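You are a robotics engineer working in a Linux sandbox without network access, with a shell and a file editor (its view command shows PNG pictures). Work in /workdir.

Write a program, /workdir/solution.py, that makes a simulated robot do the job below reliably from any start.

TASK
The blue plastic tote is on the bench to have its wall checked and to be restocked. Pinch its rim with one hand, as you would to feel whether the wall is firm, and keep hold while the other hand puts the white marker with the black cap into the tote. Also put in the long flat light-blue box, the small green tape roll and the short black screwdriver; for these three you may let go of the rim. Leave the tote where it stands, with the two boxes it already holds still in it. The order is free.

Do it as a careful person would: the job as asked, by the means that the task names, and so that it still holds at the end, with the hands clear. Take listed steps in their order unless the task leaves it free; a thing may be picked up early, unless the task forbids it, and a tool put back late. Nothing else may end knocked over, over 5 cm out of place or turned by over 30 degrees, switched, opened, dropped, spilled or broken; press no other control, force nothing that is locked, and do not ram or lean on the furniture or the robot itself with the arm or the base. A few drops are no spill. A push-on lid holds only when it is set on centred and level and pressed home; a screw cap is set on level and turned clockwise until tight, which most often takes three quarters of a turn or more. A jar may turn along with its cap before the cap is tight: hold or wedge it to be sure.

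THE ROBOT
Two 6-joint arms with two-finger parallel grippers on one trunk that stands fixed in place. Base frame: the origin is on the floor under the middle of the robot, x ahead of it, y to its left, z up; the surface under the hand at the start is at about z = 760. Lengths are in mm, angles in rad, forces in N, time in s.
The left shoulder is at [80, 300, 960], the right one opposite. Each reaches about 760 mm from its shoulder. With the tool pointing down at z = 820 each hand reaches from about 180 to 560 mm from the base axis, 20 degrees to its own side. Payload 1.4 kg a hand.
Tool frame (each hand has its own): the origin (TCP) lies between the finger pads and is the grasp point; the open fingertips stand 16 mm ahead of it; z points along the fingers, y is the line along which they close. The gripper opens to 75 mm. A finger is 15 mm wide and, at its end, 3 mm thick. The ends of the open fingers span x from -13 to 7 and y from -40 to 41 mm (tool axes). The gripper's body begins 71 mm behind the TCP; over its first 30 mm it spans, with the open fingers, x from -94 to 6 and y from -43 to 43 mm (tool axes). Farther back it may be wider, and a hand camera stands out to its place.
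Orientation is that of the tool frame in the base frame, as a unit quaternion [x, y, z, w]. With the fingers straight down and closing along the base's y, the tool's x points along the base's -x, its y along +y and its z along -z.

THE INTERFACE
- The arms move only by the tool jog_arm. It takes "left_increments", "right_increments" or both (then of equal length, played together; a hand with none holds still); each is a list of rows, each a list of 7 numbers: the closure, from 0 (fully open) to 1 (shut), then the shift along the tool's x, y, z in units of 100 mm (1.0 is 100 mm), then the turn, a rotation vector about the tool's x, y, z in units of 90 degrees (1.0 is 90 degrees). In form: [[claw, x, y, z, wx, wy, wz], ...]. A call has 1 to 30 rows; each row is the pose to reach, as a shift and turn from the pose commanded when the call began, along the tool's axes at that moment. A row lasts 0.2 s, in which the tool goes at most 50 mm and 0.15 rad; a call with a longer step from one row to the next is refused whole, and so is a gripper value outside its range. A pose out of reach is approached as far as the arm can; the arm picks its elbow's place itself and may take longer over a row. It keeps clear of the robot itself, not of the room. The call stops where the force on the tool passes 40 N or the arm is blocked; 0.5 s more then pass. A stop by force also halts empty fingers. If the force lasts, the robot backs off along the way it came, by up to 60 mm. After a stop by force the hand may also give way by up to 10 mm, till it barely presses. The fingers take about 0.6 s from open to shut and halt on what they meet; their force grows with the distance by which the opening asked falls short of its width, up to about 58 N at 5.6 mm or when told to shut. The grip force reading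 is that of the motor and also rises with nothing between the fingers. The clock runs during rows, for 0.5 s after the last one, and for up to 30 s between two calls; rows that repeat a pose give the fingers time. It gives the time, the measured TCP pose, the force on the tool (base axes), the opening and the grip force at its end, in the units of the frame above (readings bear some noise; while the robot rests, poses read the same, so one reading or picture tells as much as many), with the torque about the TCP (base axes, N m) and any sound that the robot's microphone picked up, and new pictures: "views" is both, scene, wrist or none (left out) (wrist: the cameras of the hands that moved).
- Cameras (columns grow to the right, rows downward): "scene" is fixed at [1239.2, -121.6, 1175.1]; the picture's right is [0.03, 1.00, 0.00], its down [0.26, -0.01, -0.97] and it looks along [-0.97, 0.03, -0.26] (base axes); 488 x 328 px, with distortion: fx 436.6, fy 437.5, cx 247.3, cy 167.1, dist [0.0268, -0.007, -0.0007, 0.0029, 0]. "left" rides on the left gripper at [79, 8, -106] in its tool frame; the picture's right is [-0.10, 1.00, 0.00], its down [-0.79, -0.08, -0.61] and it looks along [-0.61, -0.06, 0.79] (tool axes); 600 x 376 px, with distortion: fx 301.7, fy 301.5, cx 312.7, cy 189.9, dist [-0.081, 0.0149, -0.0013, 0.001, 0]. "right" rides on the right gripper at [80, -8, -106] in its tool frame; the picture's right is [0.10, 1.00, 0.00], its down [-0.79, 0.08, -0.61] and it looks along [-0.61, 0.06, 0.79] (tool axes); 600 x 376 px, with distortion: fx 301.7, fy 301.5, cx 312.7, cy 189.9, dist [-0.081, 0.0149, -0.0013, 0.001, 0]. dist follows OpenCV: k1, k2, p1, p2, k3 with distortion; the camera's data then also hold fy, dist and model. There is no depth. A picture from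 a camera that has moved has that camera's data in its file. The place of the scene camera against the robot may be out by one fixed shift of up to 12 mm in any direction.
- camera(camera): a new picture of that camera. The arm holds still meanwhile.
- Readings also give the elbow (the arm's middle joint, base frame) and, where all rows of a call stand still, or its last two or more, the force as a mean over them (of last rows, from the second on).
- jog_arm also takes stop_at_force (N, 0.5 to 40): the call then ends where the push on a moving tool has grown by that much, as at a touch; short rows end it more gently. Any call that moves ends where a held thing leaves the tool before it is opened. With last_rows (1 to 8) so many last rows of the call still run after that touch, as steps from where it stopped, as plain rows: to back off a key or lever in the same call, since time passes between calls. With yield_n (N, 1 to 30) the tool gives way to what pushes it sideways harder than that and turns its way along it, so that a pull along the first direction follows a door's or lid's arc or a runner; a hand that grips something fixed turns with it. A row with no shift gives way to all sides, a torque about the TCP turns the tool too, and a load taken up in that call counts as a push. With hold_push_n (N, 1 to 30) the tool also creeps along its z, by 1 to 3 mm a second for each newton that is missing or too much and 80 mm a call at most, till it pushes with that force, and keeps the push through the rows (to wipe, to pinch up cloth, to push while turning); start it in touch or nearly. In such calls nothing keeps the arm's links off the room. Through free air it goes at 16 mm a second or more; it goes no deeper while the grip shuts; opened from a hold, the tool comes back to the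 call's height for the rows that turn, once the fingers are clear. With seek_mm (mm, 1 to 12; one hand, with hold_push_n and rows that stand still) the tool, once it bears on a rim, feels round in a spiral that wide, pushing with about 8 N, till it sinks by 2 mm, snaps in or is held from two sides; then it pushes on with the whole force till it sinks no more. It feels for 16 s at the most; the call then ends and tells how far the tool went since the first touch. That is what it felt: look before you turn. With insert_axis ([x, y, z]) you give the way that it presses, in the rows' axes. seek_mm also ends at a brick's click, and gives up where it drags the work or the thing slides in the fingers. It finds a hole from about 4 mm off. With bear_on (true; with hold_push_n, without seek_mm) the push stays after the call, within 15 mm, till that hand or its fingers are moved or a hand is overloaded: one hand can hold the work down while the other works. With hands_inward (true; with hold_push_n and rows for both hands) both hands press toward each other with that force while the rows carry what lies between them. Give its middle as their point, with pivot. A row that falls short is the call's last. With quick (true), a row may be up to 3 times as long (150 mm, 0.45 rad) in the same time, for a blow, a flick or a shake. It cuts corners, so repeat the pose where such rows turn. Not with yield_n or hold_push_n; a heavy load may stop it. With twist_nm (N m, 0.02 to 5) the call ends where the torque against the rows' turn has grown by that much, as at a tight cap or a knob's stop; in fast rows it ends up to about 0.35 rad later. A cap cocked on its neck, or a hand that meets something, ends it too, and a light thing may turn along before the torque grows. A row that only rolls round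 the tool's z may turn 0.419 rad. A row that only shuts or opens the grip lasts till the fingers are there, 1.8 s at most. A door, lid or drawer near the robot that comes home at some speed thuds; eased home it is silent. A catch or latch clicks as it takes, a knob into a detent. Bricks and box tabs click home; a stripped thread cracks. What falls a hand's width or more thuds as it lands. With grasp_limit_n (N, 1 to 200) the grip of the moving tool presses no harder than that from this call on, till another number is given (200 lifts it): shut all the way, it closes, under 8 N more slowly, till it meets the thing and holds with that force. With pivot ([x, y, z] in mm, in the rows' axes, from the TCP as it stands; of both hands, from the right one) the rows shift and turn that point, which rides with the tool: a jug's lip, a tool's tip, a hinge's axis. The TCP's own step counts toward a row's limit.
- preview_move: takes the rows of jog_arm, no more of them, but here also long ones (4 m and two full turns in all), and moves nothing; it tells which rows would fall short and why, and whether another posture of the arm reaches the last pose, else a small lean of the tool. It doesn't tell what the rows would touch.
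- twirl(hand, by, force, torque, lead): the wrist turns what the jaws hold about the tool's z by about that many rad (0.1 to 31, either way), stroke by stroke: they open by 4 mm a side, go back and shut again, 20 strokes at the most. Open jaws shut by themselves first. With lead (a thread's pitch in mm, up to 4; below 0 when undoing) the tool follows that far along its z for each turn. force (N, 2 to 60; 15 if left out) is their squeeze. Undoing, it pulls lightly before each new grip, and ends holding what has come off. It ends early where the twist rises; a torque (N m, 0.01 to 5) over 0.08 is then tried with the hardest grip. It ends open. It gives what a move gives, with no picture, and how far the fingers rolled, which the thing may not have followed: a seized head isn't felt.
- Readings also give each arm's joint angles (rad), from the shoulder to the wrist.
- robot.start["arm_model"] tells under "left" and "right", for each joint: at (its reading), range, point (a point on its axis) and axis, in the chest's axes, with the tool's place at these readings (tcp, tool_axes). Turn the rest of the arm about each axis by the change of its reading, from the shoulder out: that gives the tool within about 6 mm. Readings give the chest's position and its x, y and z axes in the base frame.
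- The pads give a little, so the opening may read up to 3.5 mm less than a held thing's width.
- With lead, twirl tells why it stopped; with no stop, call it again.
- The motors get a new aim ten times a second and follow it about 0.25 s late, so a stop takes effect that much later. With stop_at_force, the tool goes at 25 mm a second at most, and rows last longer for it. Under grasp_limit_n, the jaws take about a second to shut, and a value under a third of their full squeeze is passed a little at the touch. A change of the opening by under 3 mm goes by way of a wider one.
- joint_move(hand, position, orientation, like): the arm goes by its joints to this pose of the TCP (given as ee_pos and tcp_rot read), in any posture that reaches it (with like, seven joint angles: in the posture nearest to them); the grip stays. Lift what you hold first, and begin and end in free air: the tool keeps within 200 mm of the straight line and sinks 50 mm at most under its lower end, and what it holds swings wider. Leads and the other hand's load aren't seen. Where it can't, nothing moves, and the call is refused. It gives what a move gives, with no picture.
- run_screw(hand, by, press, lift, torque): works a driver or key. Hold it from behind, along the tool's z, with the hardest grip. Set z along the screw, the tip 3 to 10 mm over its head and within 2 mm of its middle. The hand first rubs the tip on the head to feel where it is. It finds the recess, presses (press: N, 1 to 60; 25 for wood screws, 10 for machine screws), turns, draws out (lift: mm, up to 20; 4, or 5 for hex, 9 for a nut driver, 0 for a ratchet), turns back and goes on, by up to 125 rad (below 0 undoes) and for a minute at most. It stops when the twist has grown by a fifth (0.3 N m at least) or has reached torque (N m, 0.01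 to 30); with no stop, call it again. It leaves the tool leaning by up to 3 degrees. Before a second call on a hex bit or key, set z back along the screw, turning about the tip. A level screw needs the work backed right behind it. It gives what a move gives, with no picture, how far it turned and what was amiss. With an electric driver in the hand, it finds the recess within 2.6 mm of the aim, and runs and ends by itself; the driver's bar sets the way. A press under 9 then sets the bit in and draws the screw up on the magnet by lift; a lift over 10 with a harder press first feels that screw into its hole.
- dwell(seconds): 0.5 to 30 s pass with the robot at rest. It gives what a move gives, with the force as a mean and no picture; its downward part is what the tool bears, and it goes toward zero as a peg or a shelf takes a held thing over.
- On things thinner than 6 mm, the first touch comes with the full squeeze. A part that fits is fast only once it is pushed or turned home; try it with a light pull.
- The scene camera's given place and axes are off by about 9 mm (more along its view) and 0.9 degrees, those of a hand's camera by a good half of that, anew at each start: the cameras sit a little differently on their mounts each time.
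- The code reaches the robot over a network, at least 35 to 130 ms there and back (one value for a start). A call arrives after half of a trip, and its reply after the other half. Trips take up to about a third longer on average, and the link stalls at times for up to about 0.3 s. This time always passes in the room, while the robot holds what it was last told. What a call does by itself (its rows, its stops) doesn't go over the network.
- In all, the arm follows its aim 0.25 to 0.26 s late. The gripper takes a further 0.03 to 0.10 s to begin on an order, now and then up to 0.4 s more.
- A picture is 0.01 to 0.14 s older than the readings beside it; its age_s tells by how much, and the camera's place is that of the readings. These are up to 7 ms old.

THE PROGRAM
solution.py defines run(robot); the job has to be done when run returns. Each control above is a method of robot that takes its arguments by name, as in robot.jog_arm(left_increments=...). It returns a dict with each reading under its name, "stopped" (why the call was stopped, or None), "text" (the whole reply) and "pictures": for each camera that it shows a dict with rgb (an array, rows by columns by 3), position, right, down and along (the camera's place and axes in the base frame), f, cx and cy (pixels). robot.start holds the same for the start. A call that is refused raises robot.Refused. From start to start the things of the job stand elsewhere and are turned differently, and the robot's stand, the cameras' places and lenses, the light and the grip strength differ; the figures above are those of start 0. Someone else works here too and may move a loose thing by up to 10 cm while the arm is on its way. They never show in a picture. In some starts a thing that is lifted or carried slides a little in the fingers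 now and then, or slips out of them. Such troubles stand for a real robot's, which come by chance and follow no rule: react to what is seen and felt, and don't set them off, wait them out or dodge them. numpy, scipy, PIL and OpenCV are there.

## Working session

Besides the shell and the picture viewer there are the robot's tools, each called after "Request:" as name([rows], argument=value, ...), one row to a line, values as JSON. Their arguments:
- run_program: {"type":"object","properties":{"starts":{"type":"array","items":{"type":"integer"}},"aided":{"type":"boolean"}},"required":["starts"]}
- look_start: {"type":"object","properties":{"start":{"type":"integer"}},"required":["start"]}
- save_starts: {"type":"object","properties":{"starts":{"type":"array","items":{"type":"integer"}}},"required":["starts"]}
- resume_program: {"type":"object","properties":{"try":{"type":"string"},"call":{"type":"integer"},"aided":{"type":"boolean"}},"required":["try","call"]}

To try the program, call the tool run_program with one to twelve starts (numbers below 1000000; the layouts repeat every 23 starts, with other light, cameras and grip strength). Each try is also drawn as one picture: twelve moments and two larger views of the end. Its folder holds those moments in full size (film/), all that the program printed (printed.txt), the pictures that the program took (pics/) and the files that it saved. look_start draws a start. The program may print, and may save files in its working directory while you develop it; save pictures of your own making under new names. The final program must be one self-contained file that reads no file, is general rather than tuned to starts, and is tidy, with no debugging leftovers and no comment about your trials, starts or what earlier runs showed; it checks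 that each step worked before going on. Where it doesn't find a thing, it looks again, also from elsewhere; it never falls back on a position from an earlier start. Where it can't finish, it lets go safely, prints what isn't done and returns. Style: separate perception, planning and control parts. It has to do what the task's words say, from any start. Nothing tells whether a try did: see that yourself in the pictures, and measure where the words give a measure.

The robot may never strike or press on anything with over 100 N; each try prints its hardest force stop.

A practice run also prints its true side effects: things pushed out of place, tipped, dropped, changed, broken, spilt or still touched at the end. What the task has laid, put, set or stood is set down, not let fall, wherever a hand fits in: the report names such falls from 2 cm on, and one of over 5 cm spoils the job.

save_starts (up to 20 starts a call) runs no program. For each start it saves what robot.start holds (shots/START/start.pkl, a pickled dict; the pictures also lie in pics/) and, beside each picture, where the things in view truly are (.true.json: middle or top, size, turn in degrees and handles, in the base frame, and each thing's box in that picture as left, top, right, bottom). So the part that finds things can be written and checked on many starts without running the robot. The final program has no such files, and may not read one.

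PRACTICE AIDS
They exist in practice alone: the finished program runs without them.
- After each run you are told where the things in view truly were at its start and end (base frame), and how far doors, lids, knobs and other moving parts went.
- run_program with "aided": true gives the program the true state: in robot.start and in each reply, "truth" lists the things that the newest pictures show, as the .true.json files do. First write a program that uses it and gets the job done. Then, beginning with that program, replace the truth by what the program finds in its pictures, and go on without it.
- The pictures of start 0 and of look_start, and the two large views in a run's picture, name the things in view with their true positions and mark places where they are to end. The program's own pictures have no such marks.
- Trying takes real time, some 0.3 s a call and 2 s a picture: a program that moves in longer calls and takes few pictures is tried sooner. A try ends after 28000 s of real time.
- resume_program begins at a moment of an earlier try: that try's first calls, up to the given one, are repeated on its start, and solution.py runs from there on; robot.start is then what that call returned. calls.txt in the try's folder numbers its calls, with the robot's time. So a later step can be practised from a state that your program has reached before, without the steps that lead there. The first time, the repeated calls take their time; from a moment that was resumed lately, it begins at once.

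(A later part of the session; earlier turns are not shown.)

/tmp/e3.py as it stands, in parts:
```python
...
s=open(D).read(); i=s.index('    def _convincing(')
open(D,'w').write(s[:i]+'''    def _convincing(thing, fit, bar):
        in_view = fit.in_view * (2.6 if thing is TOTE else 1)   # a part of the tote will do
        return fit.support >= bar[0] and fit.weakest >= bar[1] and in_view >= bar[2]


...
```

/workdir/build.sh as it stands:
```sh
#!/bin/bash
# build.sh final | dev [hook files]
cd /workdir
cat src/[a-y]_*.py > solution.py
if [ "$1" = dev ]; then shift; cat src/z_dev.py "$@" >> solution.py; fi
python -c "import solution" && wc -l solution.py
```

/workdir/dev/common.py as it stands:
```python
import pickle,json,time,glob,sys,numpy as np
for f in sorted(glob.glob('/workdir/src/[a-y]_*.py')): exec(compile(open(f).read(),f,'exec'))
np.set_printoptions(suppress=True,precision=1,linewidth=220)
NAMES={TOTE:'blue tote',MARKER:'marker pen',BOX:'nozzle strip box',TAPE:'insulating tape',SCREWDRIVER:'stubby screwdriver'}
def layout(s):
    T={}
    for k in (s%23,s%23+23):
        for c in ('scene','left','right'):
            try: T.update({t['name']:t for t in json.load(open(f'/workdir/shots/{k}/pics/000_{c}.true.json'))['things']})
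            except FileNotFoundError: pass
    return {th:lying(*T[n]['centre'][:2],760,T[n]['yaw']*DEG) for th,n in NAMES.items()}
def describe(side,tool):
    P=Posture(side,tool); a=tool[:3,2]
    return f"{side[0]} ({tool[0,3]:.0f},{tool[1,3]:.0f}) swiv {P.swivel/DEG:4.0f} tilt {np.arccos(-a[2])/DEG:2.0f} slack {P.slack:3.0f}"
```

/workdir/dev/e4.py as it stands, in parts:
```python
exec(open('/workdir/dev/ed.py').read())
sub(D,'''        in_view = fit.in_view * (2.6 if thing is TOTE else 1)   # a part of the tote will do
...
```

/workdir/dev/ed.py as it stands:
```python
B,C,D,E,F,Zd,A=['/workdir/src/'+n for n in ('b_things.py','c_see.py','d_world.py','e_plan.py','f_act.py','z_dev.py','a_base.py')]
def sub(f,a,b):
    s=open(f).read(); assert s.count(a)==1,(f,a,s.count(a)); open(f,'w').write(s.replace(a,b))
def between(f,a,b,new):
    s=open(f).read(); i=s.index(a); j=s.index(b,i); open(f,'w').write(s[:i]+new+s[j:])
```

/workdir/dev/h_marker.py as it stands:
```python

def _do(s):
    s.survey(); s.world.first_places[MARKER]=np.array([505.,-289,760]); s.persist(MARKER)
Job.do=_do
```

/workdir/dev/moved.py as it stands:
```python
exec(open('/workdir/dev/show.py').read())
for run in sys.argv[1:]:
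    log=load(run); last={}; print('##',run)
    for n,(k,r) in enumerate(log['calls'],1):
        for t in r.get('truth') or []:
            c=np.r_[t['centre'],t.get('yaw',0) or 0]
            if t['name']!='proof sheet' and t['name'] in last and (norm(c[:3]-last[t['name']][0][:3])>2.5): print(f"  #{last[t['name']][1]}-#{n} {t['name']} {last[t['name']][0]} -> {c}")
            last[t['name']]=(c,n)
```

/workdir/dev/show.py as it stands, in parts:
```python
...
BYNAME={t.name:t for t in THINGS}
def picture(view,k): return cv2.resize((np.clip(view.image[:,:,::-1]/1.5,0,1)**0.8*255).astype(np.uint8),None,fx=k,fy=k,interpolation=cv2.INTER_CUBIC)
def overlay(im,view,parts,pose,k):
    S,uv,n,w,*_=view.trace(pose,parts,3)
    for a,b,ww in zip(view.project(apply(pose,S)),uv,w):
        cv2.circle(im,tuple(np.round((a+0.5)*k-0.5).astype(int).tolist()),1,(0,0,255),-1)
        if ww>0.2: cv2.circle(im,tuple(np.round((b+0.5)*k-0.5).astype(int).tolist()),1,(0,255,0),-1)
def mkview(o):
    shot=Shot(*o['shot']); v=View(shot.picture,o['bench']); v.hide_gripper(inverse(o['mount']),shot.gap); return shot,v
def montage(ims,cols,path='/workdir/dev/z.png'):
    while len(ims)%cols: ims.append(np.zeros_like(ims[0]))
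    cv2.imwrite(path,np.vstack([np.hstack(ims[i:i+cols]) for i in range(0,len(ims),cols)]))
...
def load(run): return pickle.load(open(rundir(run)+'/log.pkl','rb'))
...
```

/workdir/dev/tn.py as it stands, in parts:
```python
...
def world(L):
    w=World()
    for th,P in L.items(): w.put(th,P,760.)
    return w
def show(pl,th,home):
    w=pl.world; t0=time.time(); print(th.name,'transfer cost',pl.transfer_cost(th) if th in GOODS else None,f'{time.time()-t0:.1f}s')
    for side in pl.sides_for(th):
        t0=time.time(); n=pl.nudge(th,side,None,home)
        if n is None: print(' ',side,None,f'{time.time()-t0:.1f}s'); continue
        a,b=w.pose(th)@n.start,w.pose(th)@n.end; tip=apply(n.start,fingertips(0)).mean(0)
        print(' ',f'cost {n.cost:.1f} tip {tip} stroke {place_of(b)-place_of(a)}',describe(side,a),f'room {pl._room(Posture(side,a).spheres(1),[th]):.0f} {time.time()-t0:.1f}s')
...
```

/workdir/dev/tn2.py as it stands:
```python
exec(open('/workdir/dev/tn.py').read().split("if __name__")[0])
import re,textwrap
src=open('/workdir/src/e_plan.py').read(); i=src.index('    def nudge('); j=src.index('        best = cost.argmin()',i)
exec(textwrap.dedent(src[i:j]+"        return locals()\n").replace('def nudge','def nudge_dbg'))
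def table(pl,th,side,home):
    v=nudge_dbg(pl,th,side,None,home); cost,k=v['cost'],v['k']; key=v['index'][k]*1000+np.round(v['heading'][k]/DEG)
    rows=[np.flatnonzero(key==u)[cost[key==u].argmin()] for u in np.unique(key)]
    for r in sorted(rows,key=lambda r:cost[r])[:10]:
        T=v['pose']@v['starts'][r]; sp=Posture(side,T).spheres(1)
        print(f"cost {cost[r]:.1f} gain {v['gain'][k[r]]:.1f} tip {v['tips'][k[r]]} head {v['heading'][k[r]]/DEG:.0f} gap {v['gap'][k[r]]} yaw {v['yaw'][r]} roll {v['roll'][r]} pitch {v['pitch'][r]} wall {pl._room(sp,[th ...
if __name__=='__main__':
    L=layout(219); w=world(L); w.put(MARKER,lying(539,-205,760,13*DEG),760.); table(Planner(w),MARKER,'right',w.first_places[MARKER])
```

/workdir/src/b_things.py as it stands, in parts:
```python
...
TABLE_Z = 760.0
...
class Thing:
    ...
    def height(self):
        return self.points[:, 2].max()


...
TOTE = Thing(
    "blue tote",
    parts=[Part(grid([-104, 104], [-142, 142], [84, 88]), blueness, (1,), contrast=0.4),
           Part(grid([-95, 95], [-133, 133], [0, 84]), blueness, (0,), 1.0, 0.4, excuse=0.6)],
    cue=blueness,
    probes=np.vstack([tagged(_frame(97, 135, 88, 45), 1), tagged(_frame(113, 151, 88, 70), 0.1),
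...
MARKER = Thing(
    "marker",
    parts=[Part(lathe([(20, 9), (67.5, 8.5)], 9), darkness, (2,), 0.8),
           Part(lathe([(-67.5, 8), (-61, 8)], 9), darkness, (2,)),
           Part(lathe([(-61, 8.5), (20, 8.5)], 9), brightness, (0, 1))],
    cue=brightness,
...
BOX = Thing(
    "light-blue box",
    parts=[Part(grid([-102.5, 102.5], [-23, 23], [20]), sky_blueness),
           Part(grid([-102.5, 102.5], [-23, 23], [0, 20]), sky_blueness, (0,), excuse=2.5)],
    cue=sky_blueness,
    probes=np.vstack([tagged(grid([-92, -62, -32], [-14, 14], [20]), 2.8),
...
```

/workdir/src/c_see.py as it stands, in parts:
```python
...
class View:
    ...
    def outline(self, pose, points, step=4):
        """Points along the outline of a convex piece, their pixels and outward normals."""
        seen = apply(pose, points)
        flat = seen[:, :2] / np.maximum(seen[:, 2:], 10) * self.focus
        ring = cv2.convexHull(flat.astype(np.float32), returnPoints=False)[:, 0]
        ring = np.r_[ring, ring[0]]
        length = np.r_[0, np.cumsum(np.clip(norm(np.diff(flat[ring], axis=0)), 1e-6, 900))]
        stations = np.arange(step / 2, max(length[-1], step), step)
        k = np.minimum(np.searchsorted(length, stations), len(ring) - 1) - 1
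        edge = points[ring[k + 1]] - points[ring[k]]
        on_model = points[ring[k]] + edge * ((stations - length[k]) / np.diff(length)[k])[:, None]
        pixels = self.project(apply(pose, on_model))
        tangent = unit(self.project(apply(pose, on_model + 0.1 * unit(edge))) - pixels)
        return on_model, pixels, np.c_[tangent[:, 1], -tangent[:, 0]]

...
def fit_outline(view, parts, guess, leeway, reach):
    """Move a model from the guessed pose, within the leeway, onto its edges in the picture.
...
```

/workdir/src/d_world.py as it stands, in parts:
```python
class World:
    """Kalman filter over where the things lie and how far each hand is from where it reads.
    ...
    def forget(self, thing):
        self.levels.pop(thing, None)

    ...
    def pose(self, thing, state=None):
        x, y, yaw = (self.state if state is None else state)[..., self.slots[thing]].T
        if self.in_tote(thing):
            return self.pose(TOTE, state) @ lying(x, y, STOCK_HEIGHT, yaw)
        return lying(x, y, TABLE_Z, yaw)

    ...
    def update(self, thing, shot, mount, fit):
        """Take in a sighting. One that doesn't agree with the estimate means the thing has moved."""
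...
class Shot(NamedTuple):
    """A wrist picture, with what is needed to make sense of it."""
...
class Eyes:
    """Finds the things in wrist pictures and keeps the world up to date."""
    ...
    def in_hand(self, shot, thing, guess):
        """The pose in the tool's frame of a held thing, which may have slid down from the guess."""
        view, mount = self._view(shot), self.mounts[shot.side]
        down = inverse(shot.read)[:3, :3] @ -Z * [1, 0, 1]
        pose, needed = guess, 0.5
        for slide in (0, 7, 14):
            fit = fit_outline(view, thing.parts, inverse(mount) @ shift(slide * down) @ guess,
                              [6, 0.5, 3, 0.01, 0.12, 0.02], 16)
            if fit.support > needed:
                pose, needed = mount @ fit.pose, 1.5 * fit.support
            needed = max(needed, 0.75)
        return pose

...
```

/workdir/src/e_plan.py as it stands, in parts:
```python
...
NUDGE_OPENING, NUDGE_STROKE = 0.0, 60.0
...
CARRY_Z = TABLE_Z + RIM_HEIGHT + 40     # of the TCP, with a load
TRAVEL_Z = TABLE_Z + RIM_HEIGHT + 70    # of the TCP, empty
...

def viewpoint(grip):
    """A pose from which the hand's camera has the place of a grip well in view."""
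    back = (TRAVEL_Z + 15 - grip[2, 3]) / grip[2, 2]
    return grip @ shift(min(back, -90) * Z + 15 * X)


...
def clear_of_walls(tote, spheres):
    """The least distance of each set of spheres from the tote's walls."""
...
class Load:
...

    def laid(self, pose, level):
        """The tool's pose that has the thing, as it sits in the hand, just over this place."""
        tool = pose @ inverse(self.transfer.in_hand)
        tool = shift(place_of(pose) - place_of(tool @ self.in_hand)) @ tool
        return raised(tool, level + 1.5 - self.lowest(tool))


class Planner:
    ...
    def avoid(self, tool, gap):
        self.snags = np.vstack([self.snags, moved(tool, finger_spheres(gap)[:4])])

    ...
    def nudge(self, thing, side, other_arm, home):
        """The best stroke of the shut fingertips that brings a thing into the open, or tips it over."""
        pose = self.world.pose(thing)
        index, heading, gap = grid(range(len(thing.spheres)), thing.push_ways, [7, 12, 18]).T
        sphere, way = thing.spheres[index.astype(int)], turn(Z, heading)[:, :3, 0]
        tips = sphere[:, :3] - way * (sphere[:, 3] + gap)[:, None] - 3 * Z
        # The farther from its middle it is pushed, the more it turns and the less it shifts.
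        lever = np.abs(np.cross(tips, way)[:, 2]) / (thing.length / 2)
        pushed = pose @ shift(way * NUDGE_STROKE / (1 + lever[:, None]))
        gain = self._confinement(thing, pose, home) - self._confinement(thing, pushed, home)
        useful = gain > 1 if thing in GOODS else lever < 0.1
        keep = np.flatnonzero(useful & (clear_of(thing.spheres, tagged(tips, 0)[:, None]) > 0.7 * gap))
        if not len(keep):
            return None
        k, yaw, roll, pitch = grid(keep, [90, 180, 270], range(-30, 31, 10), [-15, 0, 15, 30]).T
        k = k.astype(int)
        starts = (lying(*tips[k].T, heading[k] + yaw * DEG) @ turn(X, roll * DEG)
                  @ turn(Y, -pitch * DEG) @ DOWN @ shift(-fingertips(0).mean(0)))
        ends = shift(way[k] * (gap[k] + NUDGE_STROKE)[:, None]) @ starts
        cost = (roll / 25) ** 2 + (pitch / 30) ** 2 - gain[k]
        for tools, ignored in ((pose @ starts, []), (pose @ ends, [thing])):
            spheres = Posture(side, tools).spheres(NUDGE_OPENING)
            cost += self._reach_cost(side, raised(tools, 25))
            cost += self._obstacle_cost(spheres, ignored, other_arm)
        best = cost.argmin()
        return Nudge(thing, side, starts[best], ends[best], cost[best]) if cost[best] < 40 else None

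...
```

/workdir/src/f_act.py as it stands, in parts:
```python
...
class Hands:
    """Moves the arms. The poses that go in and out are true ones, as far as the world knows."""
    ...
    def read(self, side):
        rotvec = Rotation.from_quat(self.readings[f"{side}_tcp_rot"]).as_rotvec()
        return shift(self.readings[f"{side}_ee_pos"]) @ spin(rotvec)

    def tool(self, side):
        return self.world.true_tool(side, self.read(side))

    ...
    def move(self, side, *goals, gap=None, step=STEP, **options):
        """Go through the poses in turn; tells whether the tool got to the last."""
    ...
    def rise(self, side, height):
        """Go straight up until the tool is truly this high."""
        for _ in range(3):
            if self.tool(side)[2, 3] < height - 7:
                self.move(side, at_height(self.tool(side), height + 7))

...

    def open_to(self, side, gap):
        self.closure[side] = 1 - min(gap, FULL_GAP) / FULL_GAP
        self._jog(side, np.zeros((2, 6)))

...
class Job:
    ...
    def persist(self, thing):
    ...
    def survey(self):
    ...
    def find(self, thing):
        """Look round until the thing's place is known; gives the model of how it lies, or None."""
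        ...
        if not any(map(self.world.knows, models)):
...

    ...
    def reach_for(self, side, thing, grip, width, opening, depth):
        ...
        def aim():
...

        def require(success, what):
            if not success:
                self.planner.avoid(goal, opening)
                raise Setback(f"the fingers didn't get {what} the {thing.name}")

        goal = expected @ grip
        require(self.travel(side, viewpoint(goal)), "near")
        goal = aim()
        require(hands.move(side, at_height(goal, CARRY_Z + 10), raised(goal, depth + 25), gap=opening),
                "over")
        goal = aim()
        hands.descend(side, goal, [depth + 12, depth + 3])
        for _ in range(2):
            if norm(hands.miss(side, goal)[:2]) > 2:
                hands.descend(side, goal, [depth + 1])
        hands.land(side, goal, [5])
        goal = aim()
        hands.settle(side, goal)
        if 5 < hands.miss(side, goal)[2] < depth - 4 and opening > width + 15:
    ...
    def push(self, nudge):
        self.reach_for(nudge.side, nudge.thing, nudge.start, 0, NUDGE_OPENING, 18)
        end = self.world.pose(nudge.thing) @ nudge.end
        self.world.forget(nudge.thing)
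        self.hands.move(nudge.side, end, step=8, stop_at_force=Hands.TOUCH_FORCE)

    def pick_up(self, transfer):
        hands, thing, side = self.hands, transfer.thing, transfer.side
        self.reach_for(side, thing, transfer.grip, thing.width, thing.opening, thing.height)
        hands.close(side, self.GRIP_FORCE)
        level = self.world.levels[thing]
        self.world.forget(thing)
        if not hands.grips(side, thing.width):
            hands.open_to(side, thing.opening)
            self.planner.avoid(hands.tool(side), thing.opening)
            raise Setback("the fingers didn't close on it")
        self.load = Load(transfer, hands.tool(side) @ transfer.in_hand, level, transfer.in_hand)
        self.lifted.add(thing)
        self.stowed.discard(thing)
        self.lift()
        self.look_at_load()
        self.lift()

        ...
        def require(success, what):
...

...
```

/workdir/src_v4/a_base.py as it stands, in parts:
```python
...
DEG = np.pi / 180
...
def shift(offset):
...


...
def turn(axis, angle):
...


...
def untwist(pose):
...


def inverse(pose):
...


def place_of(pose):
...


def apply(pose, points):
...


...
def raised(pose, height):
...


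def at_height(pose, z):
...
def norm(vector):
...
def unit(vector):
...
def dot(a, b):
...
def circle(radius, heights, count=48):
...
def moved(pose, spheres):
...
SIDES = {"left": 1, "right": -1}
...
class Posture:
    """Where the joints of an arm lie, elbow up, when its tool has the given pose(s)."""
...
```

```bash
cd /workdir; cat > dev/e5.py <<'E'
exec(open('/workdir/dev/ed.py').read())
sub(E,"[:, None] - 3 * Z\n","[:, None]\n")
sub(F,'''    def open_to(self''','''    def sweep(self, side, goal):
        """Go sideways to the goal, after coming down; tells whether nothing was in the way.

        As the joints turn back they let the tool sink, most of all when it is drawn inward.
        """
        start = self.tool(side)
        way = unit(place_of(goal) - place_of(start))
        sag = 3 + 5 * max(0, -dot(way, Posture(side, start).outward))
        return self.move(side, raised(shift(10 * way) @ start, sag), raised(goal, sag), step=10,
                         stop_at_force=self.TOUCH_FORCE)

    def open_to(self''')
sub(F,'''        self.hands.move(nudge.side, end, step=8, stop_at_force=Hands.TOUCH_FORCE)
''','''        if not self.hands.sweep(nudge.side, end):
            self.planner.avoid(self.hands.tool(nudge.side), NUDGE_OPENING)
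''')
sub(E,'''    def laid(self, pose, level):''','''    def drawn_out(self, tool, tote):
        """The tool's pose with the load out from under the rim; None if it can go straight up."""
        tools = shift(np.vstack([np.zeros(3), circle(25, [25], 12)])) @ tool
        room = clear_of_walls(tote, moved(tools @ self.in_hand, self.transfer.thing.spheres))
        return tools[room.argmax()] if self.level == TABLE_Z and room[0] < 16 else None

    def laid(self, pose, level):''')
sub(F,'''        self.stowed.discard(thing)
''','''        self.stowed.discard(thing)
        if (clear := self.load.drawn_out(hands.tool(side), self.world.pose(TOTE))) is not None:
            hands.move(side, clear, step=12)
''')
sub(D,'''        """The pose in the tool's frame of a held thing, which may have slid down from the guess."""''','''        """The pose in the tool's frame of a held thing, which may have slid or swung from the guess."""''')
sub(D,'''        for slide in (0, 7, 14):
            fit = fit_outline(view, thing.parts, inverse(mount) @ shift(slide * down) @ guess,
                              [6, 0.5, 3, 0.01, 0.12, 0.02], 16)
''','''        for slide, swing in ((0, 0), (7, 0), (14, 0), (0, 12), (0, -12), (0, 26), (0, -26)):
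            start = inverse(mount) @ shift(slide * down) @ turn(Y, swing * DEG) @ guess
            fit = fit_outline(view, thing.parts, start, [6, 0.5, 3, 0.01, 0.12, 0.02], 16)
''')
E
python dev/e5.py; cat > dev/tih3.py <<'E'
exec(open('/workdir/dev/show.py').read())
n=0
for d in sorted(glob.glob('/workdir/runs/01[458]*'))+glob.glob('/workdir/runs/020*'):
    try: log=pickle.load(open(d+'/log.pkl','rb'))
    except Exception: continue
    for i,o in enumerate(log['inhand']):
        shot=Shot(*o['shot']); e=Eyes(World()); e.mounts[shot.side]=o['mount']; e.bench_colours[shot.side]=o['bench']
        t0=time.time(); r=e.in_hand(shot,BYNAME[o['thing']],o['guess']); n+=1
        dd=untwist(inverse(o['result'])@r)
        if norm(dd[:3])>1 or norm(dd[3:])>0.02: print(d[-12:],i,o['thing'],dd[:3],dd[3:]/DEG,f'{time.time()-t0:.1f}s')
print(n,time.time()-t0)
E
python dev/tih3.py; python dev/show.py 20:h0 20:h1
```

```text
014_start133 6 screwdriver [-8.3 -0.2 -5. ] [ 0.  17.8  0.2] 0.1s
015_start155 1 marker [-1.   0.1  1.8] [-0.   2.1 -0.1] 0.1s
015_start157 1 marker [0.3 0.1 2.2] [-0.  -2.   0.1] 0.1s
020_start219 1 marker [-8.3  0.1 -6.6] [-0.1 18.7 -0.5] 0.1s
194 0.14979100227355957
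```

View /workdir/dev/z.png

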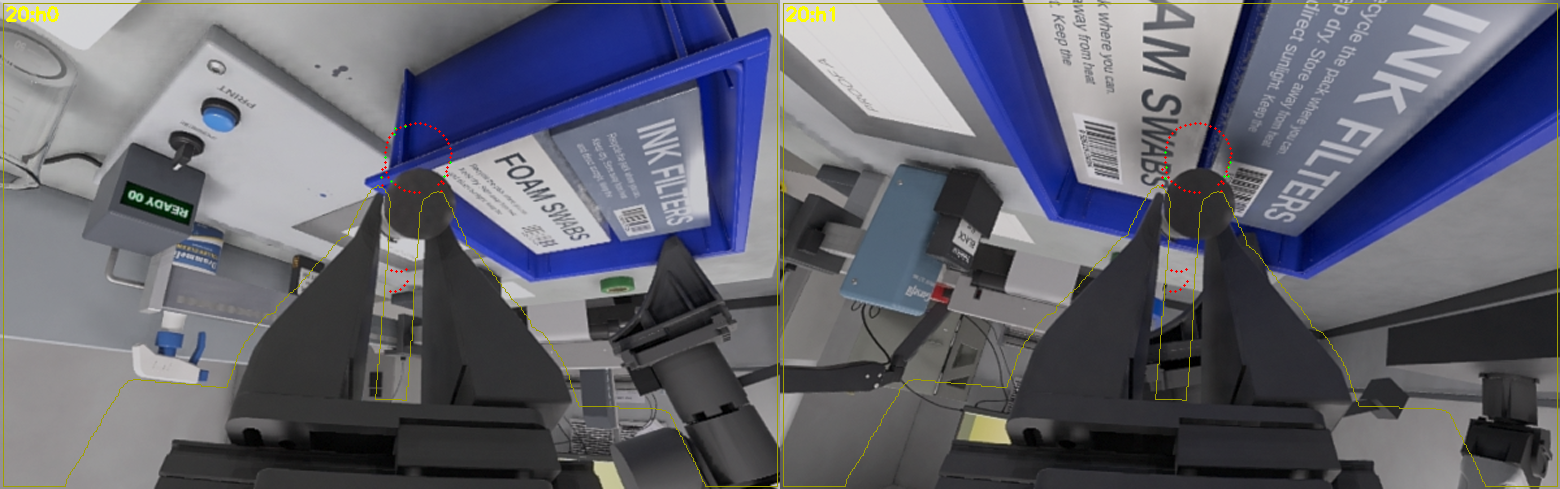

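```bash
cd /workdir; cat > dev/q.py <<'E'
exec(open('/workdir/dev/show.py').read())
ims=[]
for run,ids in (('14.133',(6,7)),('15.155',(1,)),('15.157',(1,))):
  log=load(run)
  for i in ids:
    o=log['inhand'][i]; shot,v=mkview(o); e=Eyes(World()); e.mounts[shot.side]=o['mount']; e.bench_colours[shot.side]=o['bench']
    th=BYNAME[o['thing']]; r=e.in_hand(shot,th,o['guess'])
    tr=next(r_.get('truth') for _,r_ in log['calls'] if r_.get('pictures',{}).get(shot.side) is shot.picture)
    t=[t for t in tr if t['name']==NAMES[th]]; z=lambda P: np.ptp(apply(shot.read@P,th.points)[:,2])
    print(run,i,[x['foot_top_z'] for x in t],'old',z(o['result']),'new',z(r),untwist(inverse(o['guess'])@r)[:3],untwist(inverse(o['guess'])@r)[3:]/DEG)
    for P in (o['result'],r):
        im=picture(v,1.5); overlay(im,v,th.parts,inverse(o['mount'])@P,1.5); ims.append(im[60:460,280:680])
montage(ims,4)
E
python dev/q.py
```

```text
14.133 6 [[875.0, 911.0]] old 34.92527612599417 new 45.760896869755584 [-4.6 -0.1 -4.1] [ 0.  14.9  0. ]
14.133 7 [[882.0, 917.0]] old 34.85350907740474 new 34.85350907740474 [ 0.6 -0.2 -1.4] [ 0.1  0.3 -0.1]
15.155 1 [[881.0, 902.0]] old 20.24016758204641 new 18.449163022741004 [ 3.4 -0.3  1.3] [ 0.1 -3.8 -0.4]
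15.157 1 [[879.0, 900.0]] old 21.252940537652307 new 17.908980783426728 [-2.1 -0.3  0.4] [ 0.   0.8 -0. ]
```

View /workdir/dev/z.png

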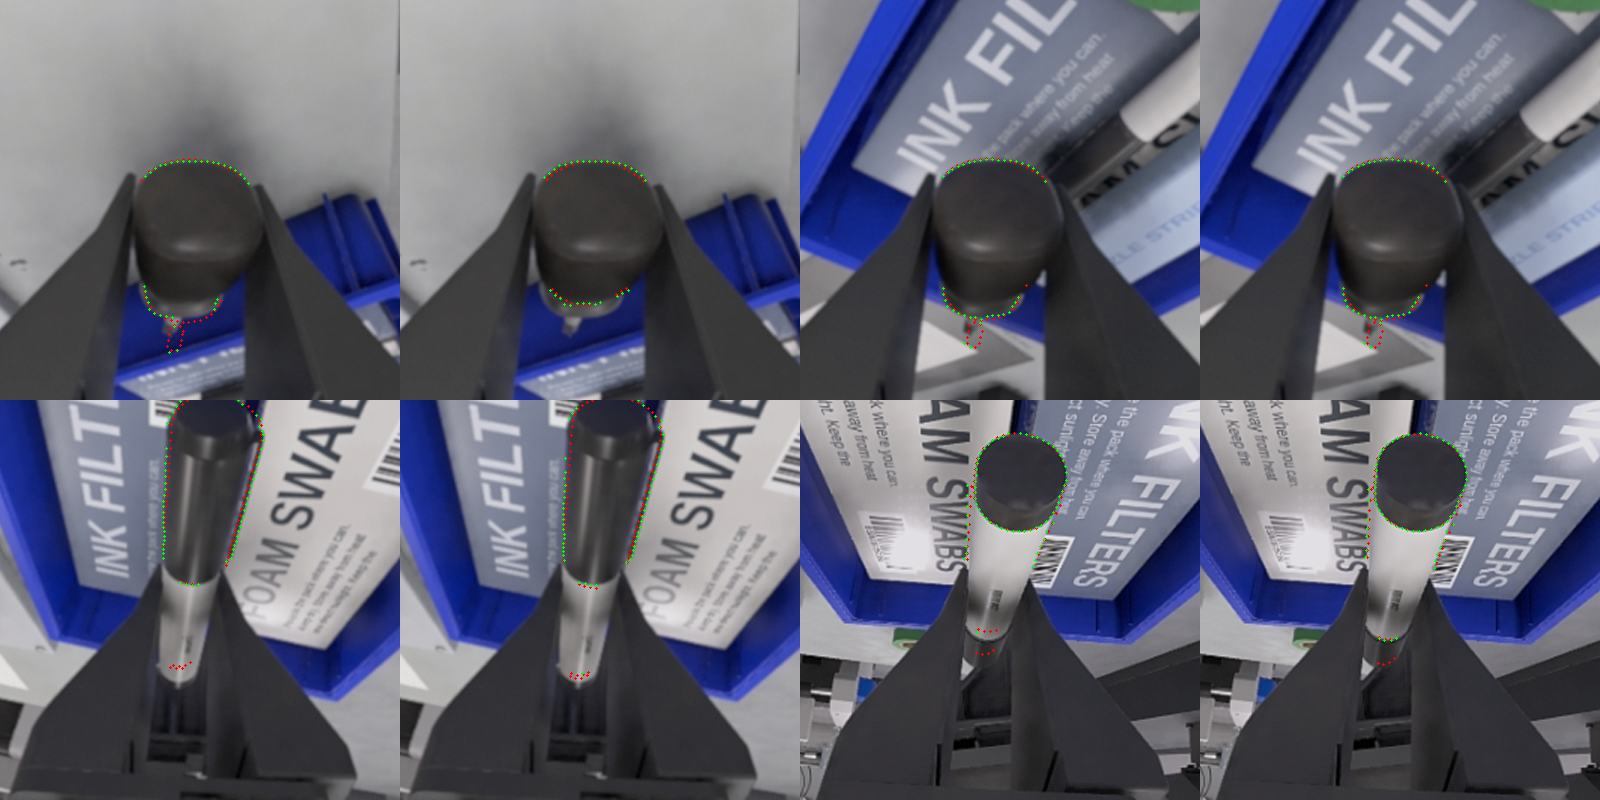

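```bash
cd /workdir; cat > dev/e6.py <<'E'
exec(open('/workdir/dev/ed.py').read())
sub(D,'''which may have slid or swung from the guess."""''','''which may have slid down from the guess."""''')
sub(D,'''        for slide, swing in ((0, 0), (7, 0), (14, 0), (0, 12), (0, -12), (0, 26), (0, -26)):
            start = inverse(mount) @ shift(slide * down) @ turn(Y, swing * DEG) @ guess
            fit = fit_outline(view, thing.parts, start, [6, 0.5, 3, 0.01, 0.12, 0.02], 16)
''','''        for slide in (0, 7, 14):
            fit = fit_outline(view, thing.parts, inverse(mount) @ shift(slide * down) @ guess,
                              [6, 0.5, 3, 0.01, 0.12, 0.02], 16)
''')
E
python dev/e6.py; python dev/tn2.py | head -5; ./build.sh dev dev/h_marker.py
```

```text
cost -1.1 gain 6.2 tip [-59.  21.   9.] head 270 gap 12.0 yaw 90.0 roll 30.0 pitch 15.0 wall 2.4 all 2.4 r (476,-206) swiv    5 tilt 33 slack  97
cost -0.2 gain 1.7 tip [-82.4  13.5   9. ] head 330 gap 18.0 yaw 270.0 roll -10.0 pitch -15.0 wall 13.1 all 13.0 r (457,-216) swiv -107 tilt 18 slack  23
cost 0.6 gain 4.6 tip [-69.5  18.2   9. ] head 300 gap 12.0 yaw 90.0 roll 30.0 pitch 30.0 wall 3.2 all 3.2 r (467,-213) swiv   34 tilt 41 slack  86
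cost 1.5 gain 6.6 tip [-48.5  18.2   9. ] head 240 gap 12.0 yaw 90.0 roll 30.0 pitch 15.0 wall 1.5 all 1.5 r (483,-205) swiv  -28 tilt 33 slack 146
cost 2.2 gain 7.7 tip [-31.3  13.9   9. ] head 240 gap 7.0 yaw 90.0 roll 30.0 pitch 15.0 wall 1.8 all 0.9 r (500,-205) swiv  -28 tilt 33 slack 137
1806 solution.py
```

Request:
resume_program(try="017_start219", call=60, aided=true)

```text
start 219: the program ran to its end; ended at 228 s after 80 calls; force stops 0; side effects: none; picture: runs/022_start219/film.png
truly, at the start (base frame, mm): marker pen middle [505.0, -289.0, 769.0], turned 11.0 degrees; blue tote middle [540.0, -50.0, 804.0], turned 0.0 degrees; nozzle strip box middle [572.0, 171.0, 770.0], turned 162.0 degrees; insulating tape middle [623.0, 471.0, 769.0], turned -37.0 degrees; stubby screwdriver middle [548.0, -370.0, 776.0], turned -159.0 degrees; filter box middle [497.0, -40.0, 795.0], turned 90.0 degrees; tool drawer middle [530.0, 310.0, 609.0], slid to 0.0 (shut 0.0, open 340.0); lint-free foam pad middle [685.0, -375.0, 776.0]; swab box middle [583.0, -50.0, 795.0], turned 90.0 degrees; cartridge drawer middle [530.0, -140.0, 609.0], slid to 0.0 (shut 0.0, open 340.0); blue print button middle [735.0, -262.0, 788.0], slid to -0.0 (shut 0.0, open 4.0); ink cartridge middle [777.0, 210.0, 835.0], turned -90.0 degrees; proof printer power switch middle [800.0, -262.0, 790.0], turned to 90.0 degrees (shut 0.0, open 90.0); tape drawer middle [530.0, -590.0, 609.0], slid to 0.0 (shut 0.0, open 340.0); lab beaker middle [820.0, -380.0, 807.0], turned -90.0 degrees; bench scale middle [770.0, -520.0, 769.0], turned -90.0 degrees
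truly, at the end (base frame, mm): marker pen middle [543.0, -40.0, 835.0], turned 89.0 degrees; blue tote middle [542.0, -47.0, 804.0], turned 0.0 degrees; nozzle strip box middle [572.0, 171.0, 770.0], turned 162.0 degrees; insulating tape middle [623.0, 471.0, 769.0], turned -37.0 degrees; stubby screwdriver middle [548.0, -370.0, 776.0], turned -159.0 degrees; filter box middle [500.0, -38.0, 795.0], turned 90.0 degrees
truly, parts that move: tool drawer slides from 0 (shut) to 340 (open) mm: 0 at the start, 0 to 0 on the way, 0 at the end; cartridge drawer slides from 0 (shut) to 340 (open) mm: 0 at the start, 0 to 0 on the way, 0 at the end; blue print button slides from 0 (shut) to 4 (open) mm: -0 at the start, -0 to -0 on the way, -0 at the end; proof printer power switch turns from 0 (shut) to 90 (open) degrees: 90 at the start, 90 to 90 on the way, 90 at the end; tape drawer slides from 0 (shut) to 340 (open) mm: 0 at the start, 0 to 0 on the way, 0 at the end; bench scale tare button slides from 0 (shut) to 2 (open) mm: -0 at the start, -0 to -0 on the way, -0 at the end; proof head slides from 0 (shut) to 350 (open) mm: 0 at the start, 0 to 0 on the way, 0 at the end
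marker: the fingers didn't get over the marker
marker: it had to be pushed clear
The marker is in the tote.
Not done: the light-blue box wasn't put into the tote.
Not done: the tape roll wasn't put into the tote.
Not done: the screwdriver wasn't put into the tote.
```

```bash
cd /workdir; python dev/moved.py 22; awk '/== push/{c++} c>=1' runs/022_start219/trace.txt | grep  "^==\|^!!\|DISC\| n[5-9] .* F ->\| n1[0-9] .* F ->" | cut -c1-200 | head -120
```

```text
## 22
  #20-#21 blue tote [540. -50. 804.   0.] -> [542. -47. 804.   0.]
  #20-#21 filter box [497. -40. 795.  90.] -> [499. -37. 795.  90.]
  #20-#21 swab box [583. -51. 795.  90.] -> [585. -47. 795.  90.]
  #32-#33 marker pen [ 539. -205.  770.   13.] -> [ 530. -254.  770.   18.]
  #63-#64 marker pen [ 530. -255.  770.   19.] -> [ 529. -255.  885.   19.]
  #65-#66 marker pen [ 529. -255.  885.   19.] -> [550. -45. 895.  90.]
  #67-#68 marker pen [550. -45. 895.  90.] -> [544. -40. 876.  90.]
  #68-#69 marker pen [544. -40. 876.  90.] -> [544. -40. 871.  90.]
  #69-#70 marker pen [544. -40. 871.  90.] -> [544. -40. 851.  90.]
  #70-#71 marker pen [544. -40. 851.  90.] -> [542. -40. 842.  90.]
  #71-#72 marker pen [542. -40. 842.  90.] -> [543. -40. 835.  90.]
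== push marker right cost -1.9 tip [-59.  21.   9.] stroke [ 17.9 -69.8   0. ] tilt 33 slack 86 goal [ 486.1 -199.1  782.7]
!! the fingers didn't get over the marker
== put_back 
== push marker right cost -1.4 tip [-28.8  18.2   9. ] stroke [-19.7 -69.2   0. ] tilt 33 slack 121 goal [ 514.4 -195.1  782.7]
  #33 t153.2 r n9 d[ -9.4 -59.6 -36. ] F -> [484.5, -258.6, 776.4] gap 0.0 ff 43.1 F [3.2, 0.0, -0.1] 
== put_back 
   DISCOVER marker | q0.85 s0.96 w0.96 v1.00 l0.82 at [ 543. -245.  759.] 19 err [13.  9.] 1 | q0.17 s0.47 w0.17 v0.86 l0.80 at [ 695. -391.  759.] -107 err [ 165. -137.] 55
== pinch_rim 
== plan 
== pick_up marker right cost 2.6 spot [ 2.5 -0. ] 90 tilt 29 slack 47 goal [551.3 -62.6 845.1]
== set_down marker right cost 2.6 spot [ 2.5 -0. ] 90 tilt 29 slack 47 goal [551.6 -61.8 845.1]
== release 
== withdraw 
== put_back 
```

```bash
cd /workdir; awk '/== push/{c++} c>=1' runs/022_start219/trace.txt | cut -c1-260 | head -34; python dev/show.py 22:40 22:41 22:42 22:43
```

```text
== push marker right cost -1.9 tip [-59.  21.   9.] stroke [ 17.9 -69.8   0. ] tilt 33 slack 86 goal [ 486.1 -199.1  782.7]
  #19 t132.2 r n7 d[-148.3   44.9  103.4]  -> [442.0, -299.4, 927.3] gap 74.9 ff 0.1 F [2.2, -0.6, 0.5] 
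      SEE marker at [ 552. -199.  760.] 14 err [13.  6.] 1 s0.93 w0.93 v0.67 l0.28 obs40
    obs40 right hand err [-11.  -1.  -4.] [-0.5 -2.9 -0.5] change [ 0. -3.  2.] [0.2 0.  0.4] blue scre
  #21 t135.0 r n7 d[-26.3  23.6 144.8]  -> [482.1, -196.9, 856.0] gap 0.0 ff 45.5 F [2.5, -4.6, 13.9] 
!! the fingers didn't get over the marker
== put_back 
== push marker right cost -1.4 tip [-28.8  18.2   9. ] stroke [-19.7 -69.2   0. ] tilt 33 slack 121 goal [ 514.4 -195.1  782.7]
  #22 t138.8 r n3 d[-14.3  33.1 -49.7]  -> [477.3, -195.1, 874.9] gap 0.0 ff 45.4 F [-1.9, -0.3, -2.6] 
  #23 t139.8 r n2 d[ -8.   21.4 -36.4]  -> [478.5, -194.7, 915.4] gap 0.0 ff 45.0 F [-1.6, -0.8, -4.3] 
  #24 t141.6 r n6 d[ 62.6 -41.7 -43.3]  -> [424.9, -259.4, 926.5] gap 75.1 ff 0.1 F [6.5, -1.6, 1.3] 
      SEE marker at [ 551. -198.  760.] 14 err [12.  7.] 1 s0.96 w0.97 v0.81 l0.62 obs41
    obs41 right hand err [-10.   9.  -3.] [-2.2 -1.5 -0.7] change [1. 2. 1.] [-0.   0.6 -0.3] blue
  #26 t144.3 r n7 d[-25.5  19.6 145.4]  -> [506.0, -201.1, 823.2] gap 0.0 ff 43.3 F [0.4, 0.3, 2.0] 
      SEE marker at [ 552. -199.  760.] 14 err [13.  6.] 1 s0.84 w0.67 v0.81 l0.18 obs42
    obs42 right hand err [-10.   9.  -2.] [-2.4 -1.8 -0.1] change [ 0. -1.  1.] [ 0.2 -0.4  0.4] blue
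  #28 t146.2 r n1 d[ 7.1 -6.7 15.9]  -> [503.1, -200.0, 802.7] gap 0.0 ff 43.2 F [-2.5, -0.4, 1.6] 
  #29 t146.9 r n1 d[ 1.7 -1.5  6.7]  -> [502.6, -198.1, 795.8] gap 0.0 ff 43.5 F [-1.6, -0.9, 1.7] 
  #30 t148.1 r n1 d[ 2.5 -7.2 13.9] F -> [505.8, -197.1, 782.0] gap 0.0 ff 43.3 F [-2.2, -0.7, 3.5] 
      SEE marker at [ 552. -199.  760.] 14 err [13.  6.] 1 s0.88 w0.75 v0.53 l0.12 obs43
    obs43 right hand err [-11.   9.  -1.] [-2.5 -1.8 -0.3] change [-0. -0.  1.] [-0.1 -0.  -0.2]
  #32 t149.8 r n1 d[ 3.6 -4.4  3.9] F -> [501.6, -197.8, 776.0] gap 0.0 ff 43.2 F [0.4, -0.2, 2.0] 
  #33 t153.2 r n9 d[ -9.4 -59.6 -36. ] F -> [484.5, -258.6, 776.4] gap 0.0 ff 43.1 F [3.2, 0.0, -0.1] 
== put_back 
  #34 t154.8 r n5 d[ -28.1   69.2 -119.6]  -> [483.9, -260.5, 910.4] gap 0.0 ff 43.1 F [1.4, -0.2, -2.3] 
  #35 t157.1 r n9 d[  63.3  -97.7 -159.8]  -> [352.9, -378.0, 998.2] gap 74.6 ff 0.0 F [3.1, -0.1, 2.2] 
  #37 t159.4 r n5 d[106.1 -20.8 -64. ]  -> [229.5, -400.6, 1005.6] gap 74.6 ff 0.0 F [3.8, -0.7, 3.3] 
  #39 t162.5 r n9 d[ 14.4 197.1 -15.5]  -> [266.5, -208.5, 1011.9] gap 74.6 ff 0.0 F [-2.3, -0.9, -3.0] 
  #41 t165.3 r n6 d[ 80.8 -49.4  -8. ]  -> [234.1, -292.0, 996.3] gap 74.6 ff 0.1 F [1.5, -1.6, 2.5] 
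  #43 t167.2 r n3 d[-32.4 -50.1  10.2]  -> [263.5, -342.4, 992.7] gap 74.6 ff 0.0 F [-3.0, 2.3, -3.3] 
   DISCOVER marker | q0.85 s0.96 w0.96 v1.00 l0.82 at [ 543. -245.  759.] 19 err [13.  9.] 1 | q0.17 s0.47 w0.17 v0.86 l0.80 at [ 695. -391.  759.] -107 err [ 165. -137.] 55
      SEE marker at [ 543. -251.  760.] 19 err [13.  3.] 1 s0.96 w0.96 v1.00 l0.72 obs44
      SEE marker at [ 543. -249.  760.] 19 err [13.  5.] 1 s0.95 w0.95 v1.00 l0.77 obs45
      SEE marker at [ 543. -247.  760.] 19 err [13.  7.] 1 s0.96 w0.96 v1.00 l0.82 obs46
```

View /workdir/dev/z.png

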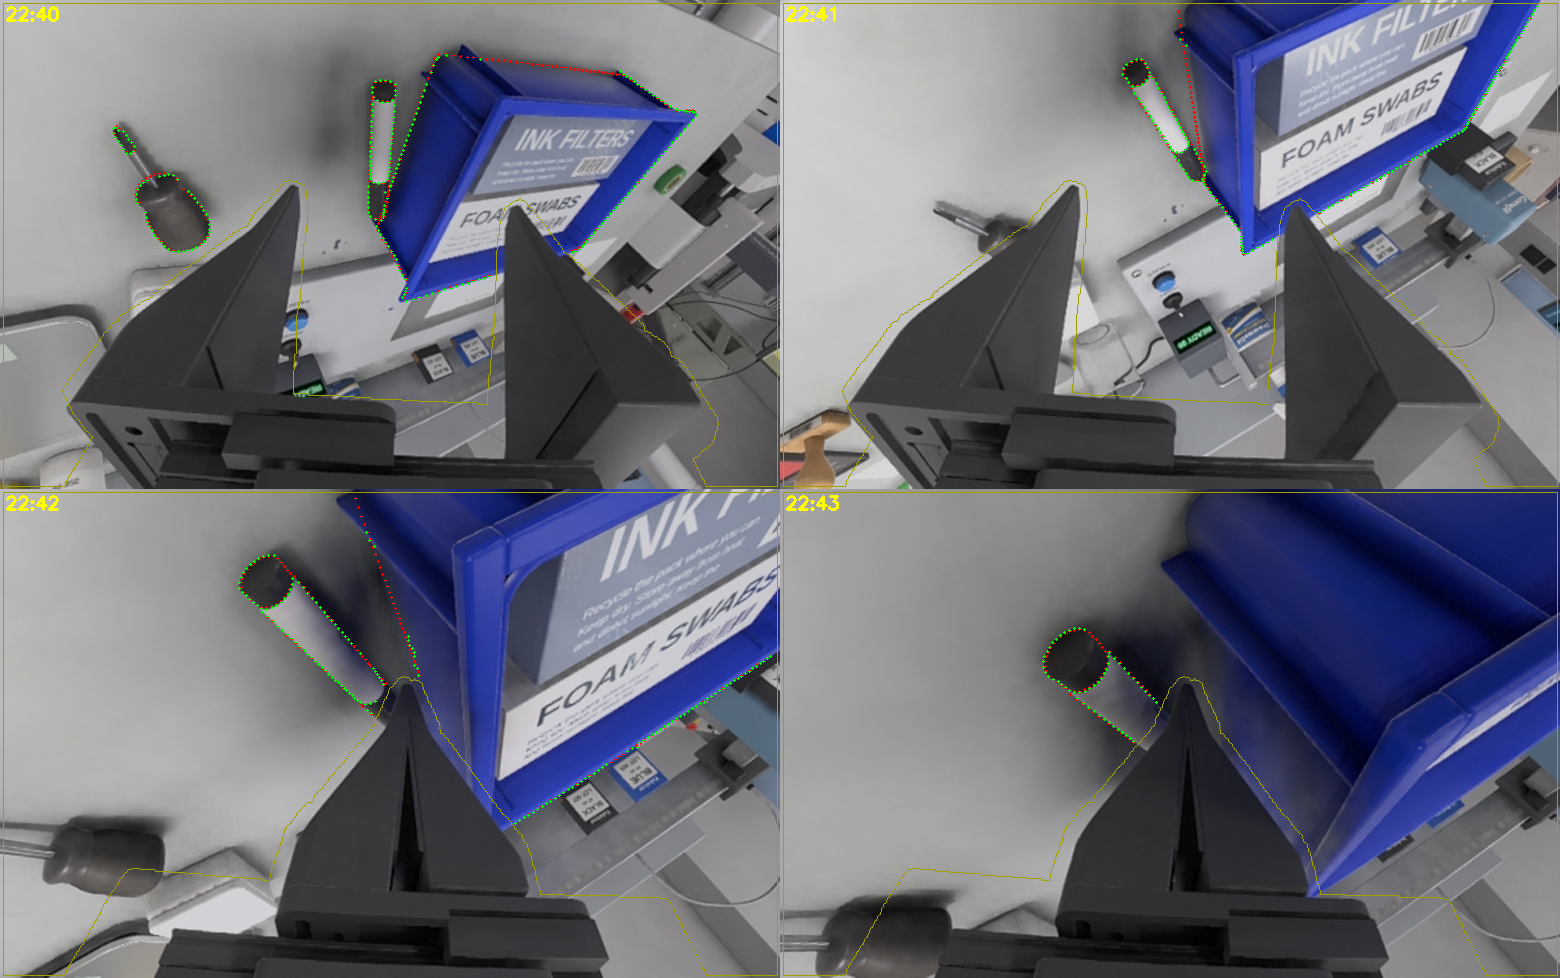

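```bash
cd /workdir; cat > dev/e7.py <<'E'
exec(open('/workdir/dev/ed.py').read())
sub(E,'''def viewpoint(grip):
    """A pose from which the hand's camera has the place of a grip well in view."""
    back = (TRAVEL_Z + 15 - grip[2, 3]) / grip[2, 2]
    return grip @ shift(min(back, -90) * Z + 15 * X)
''','''def backed_off(tool, z, least=0):
    """The tool's pose, drawn back along its fingers to this height."""
    return tool @ shift(min((z - tool[2, 3]) / tool[2, 2], -least) * Z)


def viewpoint(grip):
    """A pose from which the hand's camera has the place of a grip well in view."""
    return backed_off(grip, TRAVEL_Z + 15, 90) @ shift(15 * X)
''')
sub(F,'''        goal = aim()
        require(hands.move(side, at_height(goal, CARRY_Z + 10), raised(goal, depth + 25), gap=opening),
                "over")
''','''        over = raised(aim(), depth + 25)
        require(hands.move(side, backed_off(over, CARRY_Z + 10), over, gap=opening), "over")
''')
E
python dev/e7.py; cat > dev/h_box.py <<'E'

def _do(s):
    for side in SIDES: s.hands.rise(side,TRAVEL_Z)
    s.survey(); s.world.forget(BOX); s.world.first_places[BOX]=np.array([496.,229,760]); s.lifted.update({BOX,MARKER}); s.stowed.add(MARKER); s.last_side='left'
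    s.find(MARKER); s.persist(BOX)
Job.do=_do
E
./build.sh dev dev/h_box.py
```

```text
1811 solution.py
```

Request:
resume_program(try="017_start222", call=134, aided=true)

```text
start 222: the program ran to its end; ended at 453 s after 132 calls; force stops 0; side effects: none; picture: runs/023_start222/film.png
truly, at the start (base frame, mm): marker pen middle [429.0, -387.0, 769.0], turned 151.0 degrees; blue tote middle [418.0, -88.0, 804.0], turned -123.0 degrees; nozzle strip box middle [496.0, 229.0, 770.0], turned 84.0 degrees; insulating tape middle [448.0, 392.0, 769.0], turned -12.0 degrees; stubby screwdriver middle [450.0, -512.0, 776.0], turned -146.0 degrees; swab box middle [395.0, -124.0, 795.0], turned -33.0 degrees; lint-free foam pad middle [585.0, -375.0, 776.0]; blue print button middle [635.0, -262.0, 788.0], slid to -0.0 (shut 0.0, open 4.0); filter box middle [450.0, -57.0, 795.0], turned -33.0 degrees; ink cartridge middle [677.0, 210.0, 835.0], turned -90.0 degrees; proof printer power switch middle [700.0, -262.0, 790.0], turned to 90.0 degrees (shut 0.0, open 90.0); lab beaker middle [720.0, -380.0, 807.0], turned -90.0 degrees; bench scale tare button middle [584.0, -575.0, 779.0], slid to -0.0 (shut 0.0, open 2.0); proof head middle [742.0, 210.0, 865.0], slid to 0.0 (shut 0.0, open 350.0); bench scale middle [670.0, -520.0, 769.0], turned -90.0 degrees; proof sheet middle [755.0, 440.0, 760.0], its own corners [[708.0, 517.0, 760.0], [697.0, 370.0, 760.0], [802.0, 363.0, 760.0], [813.0, 510.0, 760.0]], 100% lying open
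truly, at the end (base frame, mm): marker pen middle [436.0, -99.0, 834.0], turned 147.0 degrees; blue tote middle [418.0, -89.0, 804.0], turned -123.0 degrees; nozzle strip box middle [383.0, -124.0, 836.0], turned 149.0 degrees; insulating tape middle [448.0, 392.0, 769.0], turned -12.0 degrees; stubby screwdriver middle [450.0, -512.0, 776.0], turned -146.0 degrees; swab box middle [395.0, -125.0, 795.0], turned -32.0 degrees; lint-free foam pad middle [585.0, -375.0, 776.0]; filter box middle [449.0, -58.0, 795.0], turned -33.0 degrees; blue print button middle [635.0, -262.0, 788.0], slid to -0.0 (shut 0.0, open 4.0); tool drawer middle [430.0, 310.0, 609.0], slid to 0.0 (shut 0.0, open 340.0); bench scale tare button middle [584.0, -575.0, 779.0], slid to -0.0 (shut 0.0, open 2.0)
truly, parts that move: blue print button slides from 0 (shut) to 4 (open) mm: -0 at the start, -0 to -0 on the way, -0 at the end; proof printer power switch turns from 0 (shut) to 90 (open) degrees: 90 at the start, 90 to 90 on the way, 90 at the end; bench scale tare button slides from 0 (shut) to 2 (open) mm: -0 at the start, -0 to -0 on the way, -0 at the end; proof head slides from 0 (shut) to 350 (open) mm: 0 at the start, 0 to 0 on the way, 0 at the end; tool drawer slides from 0 (shut) to 340 (open) mm: 0 at the start, 0 to 0 on the way, 0 at the end; cartridge drawer slides from 0 (shut) to 340 (open) mm: 0 at the start, 0 to 0 on the way, 0 at the end; tape drawer slides from 0 (shut) to 340 (open) mm: 0 at the start, 0 to 0 on the way, 0 at the end
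light-blue box: it had to be tipped over
The marker is in the tote.
The light-blue box is in the tote.
Not done: the tape roll wasn't put into the tote.
Not done: the screwdriver wasn't put into the tote.
```

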